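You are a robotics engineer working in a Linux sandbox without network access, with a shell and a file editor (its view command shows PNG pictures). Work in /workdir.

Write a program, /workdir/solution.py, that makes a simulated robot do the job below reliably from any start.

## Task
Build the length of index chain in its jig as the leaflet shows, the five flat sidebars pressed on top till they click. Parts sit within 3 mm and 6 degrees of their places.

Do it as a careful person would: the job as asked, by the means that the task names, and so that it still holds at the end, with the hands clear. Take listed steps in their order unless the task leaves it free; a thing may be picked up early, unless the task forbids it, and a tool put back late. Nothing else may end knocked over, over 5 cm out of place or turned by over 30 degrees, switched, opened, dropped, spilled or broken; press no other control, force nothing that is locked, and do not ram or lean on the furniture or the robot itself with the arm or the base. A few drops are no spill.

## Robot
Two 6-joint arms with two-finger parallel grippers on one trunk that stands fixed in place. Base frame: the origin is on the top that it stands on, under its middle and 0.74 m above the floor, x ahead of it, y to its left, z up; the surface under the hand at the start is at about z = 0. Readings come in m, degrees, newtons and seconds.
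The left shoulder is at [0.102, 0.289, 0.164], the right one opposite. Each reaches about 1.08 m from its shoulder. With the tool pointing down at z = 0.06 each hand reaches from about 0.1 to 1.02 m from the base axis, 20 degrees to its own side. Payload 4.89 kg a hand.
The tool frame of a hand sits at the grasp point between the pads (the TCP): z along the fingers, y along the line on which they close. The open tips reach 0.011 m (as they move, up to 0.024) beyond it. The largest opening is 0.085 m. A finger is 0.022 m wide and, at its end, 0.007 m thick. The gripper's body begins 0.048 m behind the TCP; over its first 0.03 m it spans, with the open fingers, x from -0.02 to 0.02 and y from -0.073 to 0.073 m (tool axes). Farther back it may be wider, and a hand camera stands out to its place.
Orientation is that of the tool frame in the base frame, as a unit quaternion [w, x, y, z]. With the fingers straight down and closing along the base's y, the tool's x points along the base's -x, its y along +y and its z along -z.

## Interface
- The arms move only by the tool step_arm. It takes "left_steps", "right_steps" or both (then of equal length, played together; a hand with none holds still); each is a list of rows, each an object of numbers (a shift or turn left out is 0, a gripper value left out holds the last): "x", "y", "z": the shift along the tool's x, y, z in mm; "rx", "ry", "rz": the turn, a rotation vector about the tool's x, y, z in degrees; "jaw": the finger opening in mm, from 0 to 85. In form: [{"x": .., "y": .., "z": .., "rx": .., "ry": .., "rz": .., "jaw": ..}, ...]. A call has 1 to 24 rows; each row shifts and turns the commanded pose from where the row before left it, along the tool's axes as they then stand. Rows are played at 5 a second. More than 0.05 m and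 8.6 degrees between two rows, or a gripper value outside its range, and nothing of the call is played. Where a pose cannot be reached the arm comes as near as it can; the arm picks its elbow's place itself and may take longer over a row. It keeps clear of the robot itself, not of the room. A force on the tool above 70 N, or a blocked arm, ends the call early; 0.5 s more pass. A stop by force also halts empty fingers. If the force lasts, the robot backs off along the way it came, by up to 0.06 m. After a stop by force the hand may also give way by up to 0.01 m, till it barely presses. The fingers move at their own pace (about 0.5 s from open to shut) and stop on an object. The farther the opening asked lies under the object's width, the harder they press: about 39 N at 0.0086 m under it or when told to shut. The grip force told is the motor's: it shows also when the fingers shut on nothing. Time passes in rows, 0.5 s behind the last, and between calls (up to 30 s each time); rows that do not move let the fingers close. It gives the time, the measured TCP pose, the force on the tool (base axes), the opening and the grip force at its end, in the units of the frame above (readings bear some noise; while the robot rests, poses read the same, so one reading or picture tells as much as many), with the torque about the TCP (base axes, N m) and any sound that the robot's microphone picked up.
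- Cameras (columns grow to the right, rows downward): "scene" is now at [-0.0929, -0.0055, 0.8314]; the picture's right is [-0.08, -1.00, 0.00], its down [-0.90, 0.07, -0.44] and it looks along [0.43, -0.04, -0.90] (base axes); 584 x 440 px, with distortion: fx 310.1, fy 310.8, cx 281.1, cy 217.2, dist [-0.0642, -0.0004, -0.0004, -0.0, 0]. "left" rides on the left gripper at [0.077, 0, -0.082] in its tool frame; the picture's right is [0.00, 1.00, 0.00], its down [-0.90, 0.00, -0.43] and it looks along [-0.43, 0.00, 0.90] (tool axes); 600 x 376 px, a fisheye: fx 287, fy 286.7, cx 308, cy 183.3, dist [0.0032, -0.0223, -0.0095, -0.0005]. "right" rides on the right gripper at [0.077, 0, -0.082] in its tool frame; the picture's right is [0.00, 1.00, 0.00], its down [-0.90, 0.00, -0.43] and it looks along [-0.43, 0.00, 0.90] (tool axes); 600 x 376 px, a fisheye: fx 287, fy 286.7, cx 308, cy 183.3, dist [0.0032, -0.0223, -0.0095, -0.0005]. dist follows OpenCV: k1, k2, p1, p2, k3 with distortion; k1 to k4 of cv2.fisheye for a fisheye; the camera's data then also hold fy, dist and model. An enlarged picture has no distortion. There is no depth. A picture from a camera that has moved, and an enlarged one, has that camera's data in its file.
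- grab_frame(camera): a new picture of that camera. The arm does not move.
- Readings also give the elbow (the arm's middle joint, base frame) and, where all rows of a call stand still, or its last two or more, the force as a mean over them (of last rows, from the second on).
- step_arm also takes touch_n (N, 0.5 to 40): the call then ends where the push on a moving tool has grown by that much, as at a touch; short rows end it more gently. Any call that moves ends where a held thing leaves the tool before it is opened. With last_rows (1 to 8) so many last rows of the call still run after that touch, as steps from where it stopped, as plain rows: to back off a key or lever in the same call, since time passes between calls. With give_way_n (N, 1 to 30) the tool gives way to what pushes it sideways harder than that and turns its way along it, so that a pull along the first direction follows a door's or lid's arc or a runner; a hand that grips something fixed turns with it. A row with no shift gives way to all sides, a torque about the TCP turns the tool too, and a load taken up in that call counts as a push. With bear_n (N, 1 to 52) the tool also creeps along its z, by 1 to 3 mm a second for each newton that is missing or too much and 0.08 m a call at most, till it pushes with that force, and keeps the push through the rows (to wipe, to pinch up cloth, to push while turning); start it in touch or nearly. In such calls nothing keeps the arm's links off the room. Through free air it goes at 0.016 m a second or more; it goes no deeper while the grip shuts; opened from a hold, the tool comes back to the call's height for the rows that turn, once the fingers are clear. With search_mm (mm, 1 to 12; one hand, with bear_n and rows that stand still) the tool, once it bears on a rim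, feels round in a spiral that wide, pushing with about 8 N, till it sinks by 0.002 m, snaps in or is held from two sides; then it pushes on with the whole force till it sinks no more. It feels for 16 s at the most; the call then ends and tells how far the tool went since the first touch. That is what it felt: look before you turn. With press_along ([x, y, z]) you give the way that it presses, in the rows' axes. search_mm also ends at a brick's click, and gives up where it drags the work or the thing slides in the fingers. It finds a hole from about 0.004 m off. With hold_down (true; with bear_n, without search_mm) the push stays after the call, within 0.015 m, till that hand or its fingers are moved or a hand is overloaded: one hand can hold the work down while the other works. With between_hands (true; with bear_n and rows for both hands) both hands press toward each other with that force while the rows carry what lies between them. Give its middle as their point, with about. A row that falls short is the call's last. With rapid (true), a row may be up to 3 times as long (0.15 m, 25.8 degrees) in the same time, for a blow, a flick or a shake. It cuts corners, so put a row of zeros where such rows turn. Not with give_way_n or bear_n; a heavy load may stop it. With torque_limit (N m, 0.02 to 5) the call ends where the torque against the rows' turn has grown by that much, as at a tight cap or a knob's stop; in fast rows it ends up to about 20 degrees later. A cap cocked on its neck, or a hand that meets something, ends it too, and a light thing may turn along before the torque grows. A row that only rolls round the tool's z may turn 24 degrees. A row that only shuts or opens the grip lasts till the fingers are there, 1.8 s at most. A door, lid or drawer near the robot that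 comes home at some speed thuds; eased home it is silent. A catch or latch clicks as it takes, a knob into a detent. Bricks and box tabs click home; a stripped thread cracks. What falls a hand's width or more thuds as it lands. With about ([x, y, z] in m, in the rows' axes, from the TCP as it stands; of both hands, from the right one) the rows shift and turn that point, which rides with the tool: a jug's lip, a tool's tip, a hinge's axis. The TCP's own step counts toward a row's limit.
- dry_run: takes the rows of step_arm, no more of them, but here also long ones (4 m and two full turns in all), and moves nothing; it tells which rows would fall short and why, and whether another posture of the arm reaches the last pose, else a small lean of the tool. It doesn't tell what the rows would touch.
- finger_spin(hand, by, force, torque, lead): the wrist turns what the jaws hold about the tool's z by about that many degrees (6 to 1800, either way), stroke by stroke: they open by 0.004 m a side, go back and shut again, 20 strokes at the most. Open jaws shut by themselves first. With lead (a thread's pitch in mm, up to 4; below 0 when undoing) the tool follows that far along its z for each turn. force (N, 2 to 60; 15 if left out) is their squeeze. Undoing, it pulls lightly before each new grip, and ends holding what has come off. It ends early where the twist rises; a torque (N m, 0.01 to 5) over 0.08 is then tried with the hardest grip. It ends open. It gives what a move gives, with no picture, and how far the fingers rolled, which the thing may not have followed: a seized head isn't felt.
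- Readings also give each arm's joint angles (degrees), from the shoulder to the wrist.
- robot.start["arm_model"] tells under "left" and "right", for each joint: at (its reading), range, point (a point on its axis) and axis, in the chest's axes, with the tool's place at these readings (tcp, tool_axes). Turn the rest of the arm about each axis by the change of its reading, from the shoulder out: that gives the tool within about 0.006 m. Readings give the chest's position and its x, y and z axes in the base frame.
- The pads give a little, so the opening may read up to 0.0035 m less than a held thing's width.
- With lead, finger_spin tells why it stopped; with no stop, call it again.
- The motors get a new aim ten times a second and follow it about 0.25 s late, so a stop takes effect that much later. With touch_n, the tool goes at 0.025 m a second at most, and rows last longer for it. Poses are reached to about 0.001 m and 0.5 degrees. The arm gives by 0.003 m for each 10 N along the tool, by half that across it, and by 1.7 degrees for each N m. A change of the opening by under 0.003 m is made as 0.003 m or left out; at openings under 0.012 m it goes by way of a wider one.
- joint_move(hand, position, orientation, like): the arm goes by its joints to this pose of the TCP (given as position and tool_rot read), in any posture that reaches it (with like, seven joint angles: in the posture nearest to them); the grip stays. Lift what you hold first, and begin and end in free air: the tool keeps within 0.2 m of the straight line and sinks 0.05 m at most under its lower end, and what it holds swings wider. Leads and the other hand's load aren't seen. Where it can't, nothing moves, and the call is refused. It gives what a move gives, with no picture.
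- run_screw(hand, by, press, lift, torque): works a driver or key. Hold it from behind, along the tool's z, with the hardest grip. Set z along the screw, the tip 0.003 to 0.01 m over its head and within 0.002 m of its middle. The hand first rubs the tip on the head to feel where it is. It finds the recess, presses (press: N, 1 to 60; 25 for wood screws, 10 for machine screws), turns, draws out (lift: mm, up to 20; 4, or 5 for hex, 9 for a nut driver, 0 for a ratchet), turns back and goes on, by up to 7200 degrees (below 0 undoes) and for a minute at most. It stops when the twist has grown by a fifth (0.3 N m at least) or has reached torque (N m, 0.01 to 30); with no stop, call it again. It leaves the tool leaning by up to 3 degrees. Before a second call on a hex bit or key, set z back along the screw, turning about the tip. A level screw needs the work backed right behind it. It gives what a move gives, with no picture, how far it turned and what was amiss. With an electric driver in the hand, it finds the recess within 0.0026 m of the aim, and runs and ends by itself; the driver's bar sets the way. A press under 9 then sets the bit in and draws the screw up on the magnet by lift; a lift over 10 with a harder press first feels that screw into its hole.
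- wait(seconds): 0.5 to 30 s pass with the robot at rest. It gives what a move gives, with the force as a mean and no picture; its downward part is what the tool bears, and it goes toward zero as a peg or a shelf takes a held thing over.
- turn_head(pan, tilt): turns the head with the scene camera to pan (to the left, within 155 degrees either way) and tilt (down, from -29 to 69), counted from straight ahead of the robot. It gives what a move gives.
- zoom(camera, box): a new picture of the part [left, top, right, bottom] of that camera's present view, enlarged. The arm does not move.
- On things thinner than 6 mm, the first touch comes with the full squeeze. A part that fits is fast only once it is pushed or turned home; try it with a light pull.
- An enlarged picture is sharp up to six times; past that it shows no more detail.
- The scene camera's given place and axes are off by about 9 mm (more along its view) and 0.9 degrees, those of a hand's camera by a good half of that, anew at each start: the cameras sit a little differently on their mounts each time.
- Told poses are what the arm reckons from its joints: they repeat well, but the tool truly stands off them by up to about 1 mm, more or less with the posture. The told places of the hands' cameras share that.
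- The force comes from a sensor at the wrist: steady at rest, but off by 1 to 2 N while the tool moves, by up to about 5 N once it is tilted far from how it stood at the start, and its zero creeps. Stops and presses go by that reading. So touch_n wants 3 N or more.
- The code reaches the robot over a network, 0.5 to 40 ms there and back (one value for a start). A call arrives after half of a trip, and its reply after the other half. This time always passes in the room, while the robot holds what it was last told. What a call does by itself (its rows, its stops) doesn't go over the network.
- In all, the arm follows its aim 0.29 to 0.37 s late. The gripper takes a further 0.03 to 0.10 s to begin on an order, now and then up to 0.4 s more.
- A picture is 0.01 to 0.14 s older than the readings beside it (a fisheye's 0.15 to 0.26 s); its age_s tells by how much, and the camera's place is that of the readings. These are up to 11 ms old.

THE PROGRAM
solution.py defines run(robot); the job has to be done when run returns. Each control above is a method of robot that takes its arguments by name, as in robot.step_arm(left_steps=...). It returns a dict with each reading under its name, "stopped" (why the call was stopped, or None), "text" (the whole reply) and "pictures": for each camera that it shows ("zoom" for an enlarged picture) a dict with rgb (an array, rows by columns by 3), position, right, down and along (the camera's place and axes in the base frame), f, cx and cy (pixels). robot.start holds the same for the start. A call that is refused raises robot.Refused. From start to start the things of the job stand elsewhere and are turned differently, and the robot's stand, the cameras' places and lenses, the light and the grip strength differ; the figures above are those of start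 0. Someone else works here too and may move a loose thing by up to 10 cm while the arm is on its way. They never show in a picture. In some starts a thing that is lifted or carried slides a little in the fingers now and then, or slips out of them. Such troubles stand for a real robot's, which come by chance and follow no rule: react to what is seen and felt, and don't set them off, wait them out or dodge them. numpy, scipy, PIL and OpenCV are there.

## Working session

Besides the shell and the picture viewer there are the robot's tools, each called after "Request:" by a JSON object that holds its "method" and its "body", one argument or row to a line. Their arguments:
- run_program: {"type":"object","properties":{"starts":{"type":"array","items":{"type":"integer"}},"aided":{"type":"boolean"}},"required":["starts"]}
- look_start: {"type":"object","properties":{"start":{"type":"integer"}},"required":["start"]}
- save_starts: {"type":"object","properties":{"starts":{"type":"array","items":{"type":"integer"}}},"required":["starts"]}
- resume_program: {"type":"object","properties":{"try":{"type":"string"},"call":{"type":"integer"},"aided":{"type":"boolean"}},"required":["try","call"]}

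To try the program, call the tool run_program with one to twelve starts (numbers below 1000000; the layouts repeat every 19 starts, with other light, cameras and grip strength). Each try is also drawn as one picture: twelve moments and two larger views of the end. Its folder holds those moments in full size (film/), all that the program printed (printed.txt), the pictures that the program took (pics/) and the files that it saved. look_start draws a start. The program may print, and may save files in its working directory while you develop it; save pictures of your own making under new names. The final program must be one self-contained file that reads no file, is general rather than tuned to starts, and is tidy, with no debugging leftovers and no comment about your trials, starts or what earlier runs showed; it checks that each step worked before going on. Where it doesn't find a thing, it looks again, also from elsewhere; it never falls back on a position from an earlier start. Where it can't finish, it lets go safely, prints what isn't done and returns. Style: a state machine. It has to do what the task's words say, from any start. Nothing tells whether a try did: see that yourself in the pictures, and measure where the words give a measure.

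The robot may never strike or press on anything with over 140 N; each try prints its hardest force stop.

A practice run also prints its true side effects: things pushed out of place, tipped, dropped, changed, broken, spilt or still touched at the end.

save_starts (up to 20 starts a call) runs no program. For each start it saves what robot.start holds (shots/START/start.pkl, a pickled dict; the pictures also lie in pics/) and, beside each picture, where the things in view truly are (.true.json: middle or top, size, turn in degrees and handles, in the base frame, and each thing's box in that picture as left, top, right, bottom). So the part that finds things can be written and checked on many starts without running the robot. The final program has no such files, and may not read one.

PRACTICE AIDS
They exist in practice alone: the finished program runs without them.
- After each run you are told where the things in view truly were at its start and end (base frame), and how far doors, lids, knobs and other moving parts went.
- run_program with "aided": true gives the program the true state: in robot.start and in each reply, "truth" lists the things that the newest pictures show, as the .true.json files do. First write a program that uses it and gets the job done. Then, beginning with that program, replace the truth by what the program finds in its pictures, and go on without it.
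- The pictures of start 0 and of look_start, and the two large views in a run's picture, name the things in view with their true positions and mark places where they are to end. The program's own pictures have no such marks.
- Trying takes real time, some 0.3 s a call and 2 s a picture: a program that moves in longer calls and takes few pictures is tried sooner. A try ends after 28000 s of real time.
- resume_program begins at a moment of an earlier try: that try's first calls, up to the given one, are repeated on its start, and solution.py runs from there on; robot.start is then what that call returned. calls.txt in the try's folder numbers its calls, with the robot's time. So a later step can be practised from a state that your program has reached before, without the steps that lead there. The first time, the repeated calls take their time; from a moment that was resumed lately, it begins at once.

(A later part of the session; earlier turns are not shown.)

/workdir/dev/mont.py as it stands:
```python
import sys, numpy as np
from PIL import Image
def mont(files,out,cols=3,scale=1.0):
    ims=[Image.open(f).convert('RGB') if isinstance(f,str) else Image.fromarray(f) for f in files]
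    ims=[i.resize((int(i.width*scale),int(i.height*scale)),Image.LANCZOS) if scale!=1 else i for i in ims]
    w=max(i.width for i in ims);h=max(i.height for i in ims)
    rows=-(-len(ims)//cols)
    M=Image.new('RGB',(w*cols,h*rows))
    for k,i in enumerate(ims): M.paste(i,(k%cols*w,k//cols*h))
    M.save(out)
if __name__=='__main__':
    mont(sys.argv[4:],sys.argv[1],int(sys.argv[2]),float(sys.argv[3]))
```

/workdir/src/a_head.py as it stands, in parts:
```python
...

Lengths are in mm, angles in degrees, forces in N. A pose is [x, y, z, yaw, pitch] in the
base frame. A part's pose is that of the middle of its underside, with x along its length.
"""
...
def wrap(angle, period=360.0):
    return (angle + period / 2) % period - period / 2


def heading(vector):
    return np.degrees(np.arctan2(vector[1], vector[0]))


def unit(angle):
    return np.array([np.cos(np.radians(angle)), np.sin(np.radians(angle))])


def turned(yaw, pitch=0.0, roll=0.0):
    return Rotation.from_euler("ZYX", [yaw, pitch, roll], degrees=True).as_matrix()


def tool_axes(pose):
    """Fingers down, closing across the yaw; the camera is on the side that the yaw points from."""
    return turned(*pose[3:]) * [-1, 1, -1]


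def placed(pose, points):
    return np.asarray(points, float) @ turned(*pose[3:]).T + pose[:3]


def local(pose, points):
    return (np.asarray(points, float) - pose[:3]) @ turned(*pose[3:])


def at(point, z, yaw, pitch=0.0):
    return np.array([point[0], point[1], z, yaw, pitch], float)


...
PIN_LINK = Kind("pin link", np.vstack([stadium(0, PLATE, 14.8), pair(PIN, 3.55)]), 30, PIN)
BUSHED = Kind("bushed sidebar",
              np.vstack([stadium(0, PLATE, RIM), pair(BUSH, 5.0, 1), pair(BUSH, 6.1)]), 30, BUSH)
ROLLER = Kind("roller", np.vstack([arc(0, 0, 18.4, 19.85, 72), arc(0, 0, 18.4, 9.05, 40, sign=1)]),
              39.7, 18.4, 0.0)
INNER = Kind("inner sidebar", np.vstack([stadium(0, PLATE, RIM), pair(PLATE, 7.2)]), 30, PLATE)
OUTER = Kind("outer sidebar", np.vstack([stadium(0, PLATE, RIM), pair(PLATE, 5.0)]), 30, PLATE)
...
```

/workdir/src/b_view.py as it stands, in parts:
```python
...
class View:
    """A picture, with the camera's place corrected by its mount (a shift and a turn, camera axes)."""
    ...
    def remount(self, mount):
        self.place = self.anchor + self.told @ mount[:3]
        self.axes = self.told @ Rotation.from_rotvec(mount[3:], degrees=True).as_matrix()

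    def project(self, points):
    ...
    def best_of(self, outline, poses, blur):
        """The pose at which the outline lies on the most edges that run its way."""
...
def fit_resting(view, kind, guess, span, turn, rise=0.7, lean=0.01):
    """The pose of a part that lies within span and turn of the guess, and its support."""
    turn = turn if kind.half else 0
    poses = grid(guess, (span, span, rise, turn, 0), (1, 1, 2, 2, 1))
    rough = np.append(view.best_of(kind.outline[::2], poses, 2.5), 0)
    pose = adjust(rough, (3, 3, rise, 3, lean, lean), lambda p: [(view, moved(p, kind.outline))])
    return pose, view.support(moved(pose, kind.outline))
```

```bash
cd /workdir; mkdir -p old; cp -r src old/src_v1; python3 - <<'E'
s=open('src/a_head.py').read()
s=s.replace("A pose is [x, y, z, yaw, pitch] in the\nbase frame. A part's pose","A pose is [x, y, z, yaw, pitch, roll] in\nthe base frame. A part's pose")
s=s.replace('''def at(point, z, yaw, pitch=0.0):
    return np.array([point[0], point[1], z, yaw, pitch], float)
''','''def at(point, z, yaw=0.0, pitch=0.0, roll=0.0):
    return np.array([point[0], point[1], z, yaw, pitch, roll], float)


def raised(pose, z):
    return at(pose, z, *pose[3:])


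def pose_of(place, axes):
    return np.append(place, Rotation.from_matrix(axes).as_euler("ZYX", degrees=True))


def compose(pose, offset):
    return pose_of(placed(pose, offset[:3]), turned(*pose[3:]) @ turned(*offset[3:]))


def inverse(pose):
    return pose_of(local(pose, np.zeros(3)), turned(*pose[3:]).T)


def gap(first, second):
    """The distance in plan."""
    return np.linalg.norm(np.asarray(first)[..., :2] - np.asarray(second)[..., :2], axis=-1)
''')
open('src/a_head.py','w').write(s)
s=open('src/b_view.py').read()
s=s.replace("(span, span, rise, turn, 0), (1, 1, 2, 2, 1))","(span, span, rise, turn, 0, 0), (1, 1, 2, 2, 1, 1))").replace("rough = np.append(view.best_of(kind.outline[::2], poses, 2.5), 0)","rough = view.best_of(kind.outline[::2], poses, 2.5)")
open('src/b_view.py','w').write(s)
E
cat > src/c_arm.py <<'E'


# ---------------------------------------------------------------- arms

class Setback(Exception):
    """A step did not work out; the state machine decides how to go on."""


def tip_reach(opening):
    """How far the finger tips stand beyond the tool's grasp point."""
    return 24.2 - 13.2 * ((opening - 12) / 73) ** 2


def rows_through(poses):
    """The step_arm rows that lead from the first pose through the others."""
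    rows = []
    for here, there in zip(poses, poses[1:]):
        axes = tool_axes(here)
        shift = axes.T @ (there[:3] - here[:3])
        turn = Rotation.from_matrix(axes.T @ tool_axes(there)).as_rotvec(degrees=True)
        rows.append(dict(zip(("x", "y", "z", "rx", "ry", "rz"), map(float, (*shift, *turn)))))
    return rows


class Link:
    """The robot, with its latest readings and the sounds heard so far."""

    def __init__(self, robot):
        self.robot = robot
        self.readings = dict(robot.start)
        self.sounds = []

    def call(self, control, **arguments):
        try:
            reply = getattr(self.robot, control)(**arguments)
        except self.robot.Refused as refusal:
            raise Setback(f"{control} was refused: {refusal}") from refusal
        self.readings.update(reply)
        if reply.get("heard"):
            self.sounds.append(str(reply["heard"]))
        return reply

    def enlarge(self, camera, wide, points):
        """An enlarged picture of the points, given the camera's present whole view."""
        pixels = wide.project(np.asarray(points))
        low = np.clip(pixels.min(0), 0, wide.size - 61)
        high = np.clip(pixels.max(0), low + 60, wide.size - 1)
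        return self.call("zoom", camera=camera, box=[int(v) for v in (*low, *high)])["pictures"]["zoom"]


class Arm:
    UPPER, FORE, OFFSET, WRIST, HAND = 425.0, 392.0, 134.0, 100.0, 242.0
    TWIST_LIMIT = 168.0

    def __init__(self, link, name):
        self.link, self.name = link, name
        self.side = 1 if name == "right" else -1
        start = link.robot.start
        self.base = (np.array(start["arm_model"][name]["point"][0]) + start["chest position"]) * 1000
        self.aim = self.pose()
        self.wide = View(start["pictures"][name], np.zeros(6))
        self.mount = np.append(self.wide.told.T @ (self.wide.place - self.aim[:3]), np.zeros(3))
        self.camera_turn = tool_axes(self.aim).T @ self.wide.told
        self.jig = None

    def reading(self, what):
        return self.link.readings[f"{self.name}_{what}"]

    def pose(self):
        axes = Rotation.from_quat(np.roll(self.reading("tool_rot"), -1)).as_matrix() * [-1, 1, -1]
        return pose_of(np.array(self.reading("position")) * 1000, axes)

    def opening(self):
        return self.reading("opening") * 1000

    def frame(self, pose):
        """The wrist's middle, the arm's bearing and the normal of its plane."""
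        wrist = pose[:3] - self.HAND * tool_axes(pose)[:, 2]
        out = wrist[:2] - self.base[:2]
        bearing = heading(out) - self.side * np.degrees(np.arcsin(min(self.OFFSET / np.linalg.norm(out), 1)))
        return wrist, bearing, np.append(unit(bearing + 90 * self.side), 0)

    def twist(self, pose):
        """The angle of the last joint."""
        return wrap(self.side * (self.frame(pose)[1] - pose[3]))

    def around(self, radius, bearing, z, twist=0.0):
        """A pose at a bearing from the arm's base, counted toward the other arm."""
        pose = at(self.base[:2] + radius * unit(self.side * bearing), z)
        pose[3] = self.frame(pose)[1] - self.side * twist
        return pose

    def path(self, start, goal, curved=False):
        """Poses one row apart, straight or curving round the base, within the last joint's range."""
        ends = np.array([start, goal])
        ends[:, 3] = self.twist(start), self.twist(goal)
        if curved:
            ends[:, :2] = [(gap(pose, self.base), wrap(heading(pose - np.pad(self.base, (0, 3))) + 30 * self.side))
                           for pose in (start, goal)]

        def between(share):
            pose = ends[0] + share * (ends[1] - ends[0])
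            if curved:
                pose[:2] = self.base[:2] + pose[0] * unit(pose[1] - 30 * self.side)
            twist = pose[3]
            pose[3] = self.frame(at(pose, 0))[1] - self.side * twist
            for _ in range(3 if np.abs(pose[4:]).max() > 0.5 else 0):
                pose[3] = self.frame(pose)[1] - self.side * twist
            return pose

        shares = np.linspace(0, 1, 25)
        change = np.diff([start, *map(between, shares[1:-1]), goal], axis=0)
        effort = np.maximum(np.linalg.norm(change[:, :3], axis=1) / 42,
                            np.linalg.norm(wrap(change[:, 3:]), axis=1) / 7.2)
        done = np.append(0, np.cumsum(effort + 1e-9))
        shares = np.interp(np.linspace(0, done[-1], int(done[-1]) + 2), done, shares)
        return [between(share) for share in shares[1:-1]] + [np.array(goal)]

    def can_follow(self, poses):
        """Whether the robot itself lets the arm go through these poses from where it stands."""
        stride = -(-len(poses) // 24)
        rows = rows_through([self.aim] + poses[::-1][::stride][::-1])
        return "short" not in self.link.call("dry_run", **{f"{self.name}_steps": rows})["text"]

    def play(self, poses, jaw=None, settle=0, **options):
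        """Go through the poses. Gives the reason for a stop, if there was one."""
        poses = [self.aim] + list(poses)
        poses += [poses[-1]] * settle
        for first in range(0, len(poses) - 1, 24):
            stretch = poses[first:first + 25]
            rows = rows_through(stretch)
            if jaw is not None:
                rows[0]["jaw"] = float(jaw)
            stopped = self.link.call("step_arm", **{f"{self.name}_steps": rows}, **options)["stopped"]
            self.aim, pose = np.array(stretch[-1]), self.pose()
            if stopped:
                self.aim = min(stretch, key=lambda row: np.abs(np.append(pose[:3] - row[:3], wrap(pose[3:] - row[3:]))).sum())
                self.aim = raised(self.aim, pose[2])
                if self.astray(0.5):
                    self.aim = pose
                return stopped
            if not options.get("bear_n") and self.astray(1 + np.linalg.norm(pose[:3] - poses[0][:3]) / 200):
                self.aim = pose
                raise Setback(f"the {self.name} arm fell short")
        return None

    def astray(self, slack):
        error = self.pose() - self.aim
        return np.linalg.norm(error[:3]) > 4 * slack or np.abs(wrap(error[3:])).max() > 2 * slack

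    def follow(self, poses, jaw=None):
        """Go through free air and come to rest."""
        stopped = self.play(poses, jaw, settle=2)
        if stopped:
            raise Setback(stopped)
        error = self.pose() - self.aim
        self.aim = self.pose() - np.append(np.clip(0.7 * error[:3], -0.7, 0.7), 0.85 * wrap(error[3:]))

    def go(self, goal, jaw=None):
        self.follow(self.path(self.aim, goal), jaw)

    def rise(self, z, jaw=None):
        if z > self.aim[2]:
            self.go(raised(self.aim, z), jaw)

    def home_in(self, goal, tolerance=0.35):
        """Bring the measured place to the goal; the joints move in small jumps."""
        self.go(goal)
        for _ in range(4):
            error = self.pose()[:2] - goal[:2]
            if np.linalg.norm(error) < tolerance:
                break
            self.play([self.aim - at(0.7 * error, 0)], settle=1)

    def lower(self, z, force, slow_from=None, jaw=None):
        """Go straight down to z, slowly below slow_from. True if a touch ended it."""
        top = self.aim[2]
        knee = min(top, z + 6 if slow_from is None else slow_from)
        heights = np.concatenate([np.linspace(a, b, int((a - b) / step) + 2)[1:]
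                                  for a, b, step in ((top, knee, 5.0), (knee, z, 1.6)) if a > b] or [[z]])
        return bool(self.play([raised(self.aim, height) for height in heights], jaw, touch_n=force))

    def set_jaw(self, opening):
        self.play([self.aim], opening)

    def look(self, points=None):
        """A picture from the hand's camera, enlarged to the points if any are given."""
        pose = self.pose()
        if points is None:
            picture = self.link.call("grab_frame", camera=self.name)["pictures"][self.name]
        else:
            self.wide.told, self.wide.anchor = tool_axes(pose) @ self.camera_turn, pose[:3]
            self.wide.remount(self.mount)
            picture = self.link.enlarge(self.name, self.wide, points)
        return View(picture, self.mount, pose[:3])


def box(pose, half_x, half_y, height):
    return placed(pose, list(itertools.product((-half_x, 0, half_x), (-half_y, 0, half_y), (0, height))))
E
cat > dev/data1.py <<'E'

import pickle
def run(robot):
    link=Link(robot); R,L=Arm(link,'right'),Arm(link,'left'); out={'truth':{}, 'pics':[]}
    def note():
        for t in link.readings.get('truth',[]): out['truth'][(t['name'],tuple(t['centre']))]=t
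    note()
    for a in (R,L): a.rise(335)
    for a in (R,L):
        for b in ((20,-40,-100) if a is R else (20,-30,-90)):
            p=a.path(a.aim,a.around(420,b,335,-90 if b<0 else 0),True)
            if not a.can_follow(p): print('no way',a.name,b); continue
            a.follow(p)
            pic=link.call('grab_frame',camera=a.name)['pictures'][a.name]; note()
            out['pics'].append((a.name,pic,a.pose(),a.mount))
        p=a.path(a.aim,a.around(440,-150,335),True); assert a.can_follow(p); a.follow(p)
    rep=link.call('turn_head',pan=0,tilt=66)
    pic=link.call('grab_frame',camera='scene')['pictures']['scene']; note()
    out['pics'].append(('scene',pic,None,None))
    wide=View(pic,np.zeros(6))
    for x in (100,480):
        for y in (480,40,-400):
            out['pics'].append(('tile',link.enlarge('scene',wide,box(at([x,y],0),250,280,0)),(x,y),None)); note()
    pickle.dump(out,open('data.pkl','wb'))
E
cat src/a_head.py src/b_view.py src/c_arm.py dev/data1.py > solution.py
```

```text
(no output)
```

Request:
{"method": "run_program", "body": {
  "starts": [0,18],
  "aided": true
}}

```text
start 0: the program ran to its end; ended at 33 s after 32 calls; force stops 0; side effects: none; picture: runs/012_start0/film.png
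truly, at the start (base frame, m): pin link middle [0.518, 0.361, 0.022], turned 5.0 degrees; bushed sidebar middle [0.332, 0.269, 0.014], turned 116.0 degrees; chain roller middle [0.148, 0.292, 0.009], turned 134.0 degrees; chain roller middle [0.473, 0.433, 0.009], turned -155.0 degrees; bushed sidebar middle [0.466, 0.023, 0.014], turned -10.0 degrees; chain roller middle [0.434, 0.268, 0.009], turned 88.0 degrees; chain roller middle [0.197, 0.061, 0.009], turned 153.0 degrees; bushed sidebar middle [0.158, -0.189, 0.014], turned 83.0 degrees; chain roller middle [0.446, 0.154, 0.009], turned -82.0 degrees; chain roller middle [0.523, 0.241, 0.009], turned 73.0 degrees; inner sidebar middle [0.165, -0.354, 0.016], turned -96.0 degrees; inner sidebar middle [0.225, -0.36, 0.016], turned -96.0 degrees; inner sidebar middle [0.284, -0.366, 0.016], turned -96.0 degrees; outer sidebar middle [0.344, -0.372, 0.016], turned -96.0 degrees; outer sidebar middle [0.404, -0.378, 0.016], turned -96.0 degrees; chain leaflet middle [0.647, -0.017, 0.133], turned -91.0 degrees
truly, at the end (base frame, m): pin link middle [0.518, 0.361, 0.022], turned 5.0 degrees; bushed sidebar middle [0.332, 0.269, 0.014], turned 116.0 degrees; chain roller middle [0.148, 0.292, 0.009], turned 134.0 degrees; chain roller middle [0.473, 0.433, 0.009], turned -155.0 degrees; bushed sidebar middle [0.466, 0.023, 0.014], turned -10.0 degrees; chain roller middle [0.434, 0.268, 0.009], turned 88.0 degrees; chain roller middle [0.197, 0.061, 0.009], turned 153.0 degrees; bushed sidebar middle [0.158, -0.189, 0.014], turned 83.0 degrees; chain roller middle [0.446, 0.154, 0.009], turned -82.0 degrees; chain roller middle [0.523, 0.241, 0.009], turned 73.0 degrees; inner sidebar middle [0.165, -0.354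, 0.016], turned -96.0 degrees; inner sidebar middle [0.225, -0.36, 0.016], turned -96.0 degrees; inner sidebar middle [0.284, -0.366, 0.016], turned -96.0 degrees; outer sidebar middle [0.344, -0.372, 0.016], turned -96.0 degrees; outer sidebar middle [0.404, -0.378, 0.016], turned -96.0 degrees

start 18: the program ran to its end; ended at 34 s after 32 calls; force stops 0; side effects: none; picture: runs/012_start18/film.png
truly, at the start (base frame, m): pin link middle [0.044, 0.63, 0.022], turned -75.0 degrees; bushed sidebar middle [-0.038, 0.306, 0.014], turned -125.0 degrees; chain roller middle [0.056, 0.283, 0.009], turned 52.0 degrees; chain roller middle [0.174, 0.636, 0.009], turned -1.0 degrees; bushed sidebar middle [0.116, -0.023, 0.014], turned 143.0 degrees; chain roller middle [0.14, 0.155, 0.009], turned 176.0 degrees; chain roller middle [0.317, 0.489, 0.009], turned -2.0 degrees; bushed sidebar middle [0.349, -0.052, 0.014], turned -1.0 degrees; chain roller middle [0.352, 0.323, 0.009], turned 91.0 degrees; chain roller middle [0.349, 0.414, 0.009], turned 43.0 degrees; inner sidebar middle [0.08, -0.203, 0.016], turned -78.0 degrees; inner sidebar middle [0.139, -0.191, 0.016], turned -78.0 degrees; inner sidebar middle [0.198, -0.178, 0.016], turned -78.0 degrees; outer sidebar middle [0.256, -0.166, 0.016], turned -78.0 degrees; outer sidebar middle [0.315, -0.153, 0.016], turned -78.0 degrees; chain leaflet middle [0.576, 0.117, 0.133], turned -93.0 degrees
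truly, at the end (base frame, m): pin link middle [0.044, 0.63, 0.022], turned -75.0 degrees; bushed sidebar middle [-0.038, 0.306, 0.014], turned -125.0 degrees; chain roller middle [0.056, 0.283, 0.009], turned 52.0 degrees; chain roller middle [0.174, 0.636, 0.009], turned -1.0 degrees; bushed sidebar middle [0.116, -0.023, 0.014], turned 143.0 degrees; chain roller middle [0.14, 0.155, 0.009], turned 176.0 degrees; chain roller middle [0.317, 0.489, 0.009], turned -2.0 degrees; bushed sidebar middle [0.349, -0.052, 0.014], turned -1.0 degrees; chain roller middle [0.352, 0.323, 0.009], turned 91.0 degrees; chain roller middle [0.349, 0.414, 0.009], turned 43.0 degrees; inner sidebar middle [0.08, -0.203, 0.016], turned -78.0 degrees; inner sidebar middle [0.139, -0.191, 0.016], turned -78.0 degrees; inner sidebar middle [0.198, -0.178, 0.016], turned -78.0 degrees; outer sidebar middle [0.256, -0.166, 0.016], turned -78.0 degrees; outer sidebar middle [0.315, -0.153, 0.016], turned -78.0 degrees
```

```bash
cd /workdir; cat runs/012_start*/printed.txt; python3 - <<'E'
import pickle,sys
sys.path.insert(0,'dev')
from mont import mont
d=pickle.load(open('runs/012_start18/data.pkl','rb'))
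print([(p[0],p[1]['rgb'].shape) for p in d['pics']])
mont([p[1]['rgb'] for p in d['pics']],'tmp/m.png',4,0.66)
E
```

```text
[('right', (376, 600, 3)), ('right', (376, 600, 3)), ('right', (376, 600, 3)), ('left', (376, 600, 3)), ('left', (376, 600, 3)), ('left', (376, 600, 3)), ('scene', (440, 584, 3)), ('tile', (443, 584, 3)), ('tile', (443, 584, 3)), ('tile', (443, 584, 3)), ('tile', (443, 584, 3)), ('tile', (443, 584, 3)), ('tile', (443, 584, 3))]
```

View /workdir/tmp/m.png

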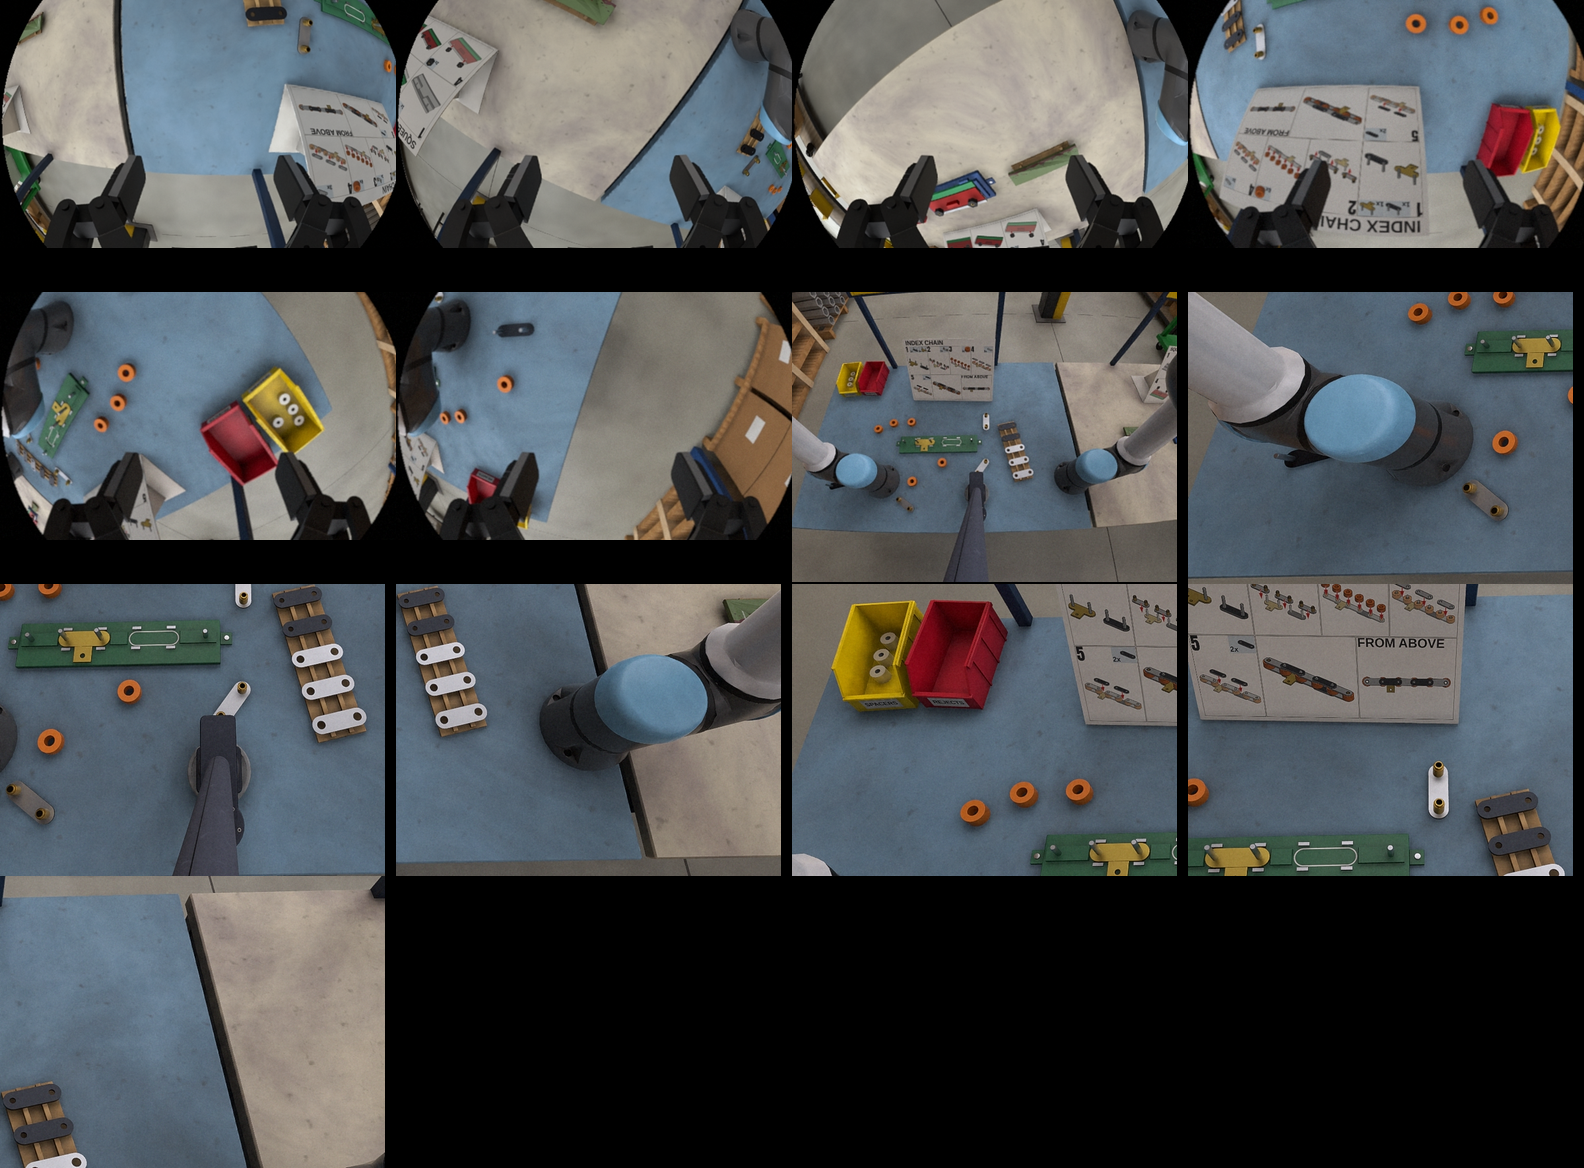

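```bash
cd /workdir; cat >> dev/data1.py <<'E'
    out['reach']=[]
    for t in out['truth'].values():
        kind=[k for k in(PIN_LINK,BUSHED,ROLLER,INNER,OUTER) if t['name'].endswith(k.name)]
        if not kind: continue
        kind=kind[0]; rack=kind in(INNER,OUTER)
        part=at(np.array(t['centre'])*1000,0,t['yaw'])
        r={a:gap(part,a.base) for a in(R,L)}
        if any(275<r[a]<880 for a in r) and gap(part,[-25,0])>230 and part[0]>100 and min(r.values())>200: continue
        res=[]
        for a in(R,L):
            if r[a]>1050: continue
            leans=[(0,0)]+[(s*p,0) for p in(8,15,22) for s in(1,-1)]
            if rack: leans+=[(0,s*p) for p in(5,10,15) for s in(1,-1)]
            yaws=[part[3],part[3]+180] if kind.half else np.arange(0,360,45)
            found=0
            for lean in leans:
                for y in yaws:
                    g=compose(at(part,(14 if rack else 0)-1,y,*lean),at([0,0],23))
                    w=gap(a.frame(g)[0],a.base)
                    if w<140 or w>935 or abs(a.twist(g))>168: continue
                    b=np.clip(a.side*heading(g[:2]-a.base[:2]),-100,45)
                    via=a.around(430,b,335,a.twist(g))
                    p=a.path(a.aim,via,True)[::3]+[via]; p+=a.path(via,raised(g,100))[:-1:2]+[raised(g,100),g]
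                    stride=-(-len(p)//24)
                    p=p[-23:]
                    txt=link.call('dry_run',**{a.name+'_steps':rows_through([a.aim]+p)})['text']
                    ok='short' not in txt
                    out['reach'].append((t['name'],part,a.name,g,len(p),txt))
                    if ok: res.append((a.name[0],round(float(y)),lean)); found+=1
                if found: break
        print(kind.name,part[[0,1,3]].round(),[round(v) for v in r.values()],res)
    pickle.dump(out,open('data.pkl','wb'))
E
cat src/a_head.py src/b_view.py src/c_arm.py dev/data1.py > solution.py
```

```text
(no output)
```

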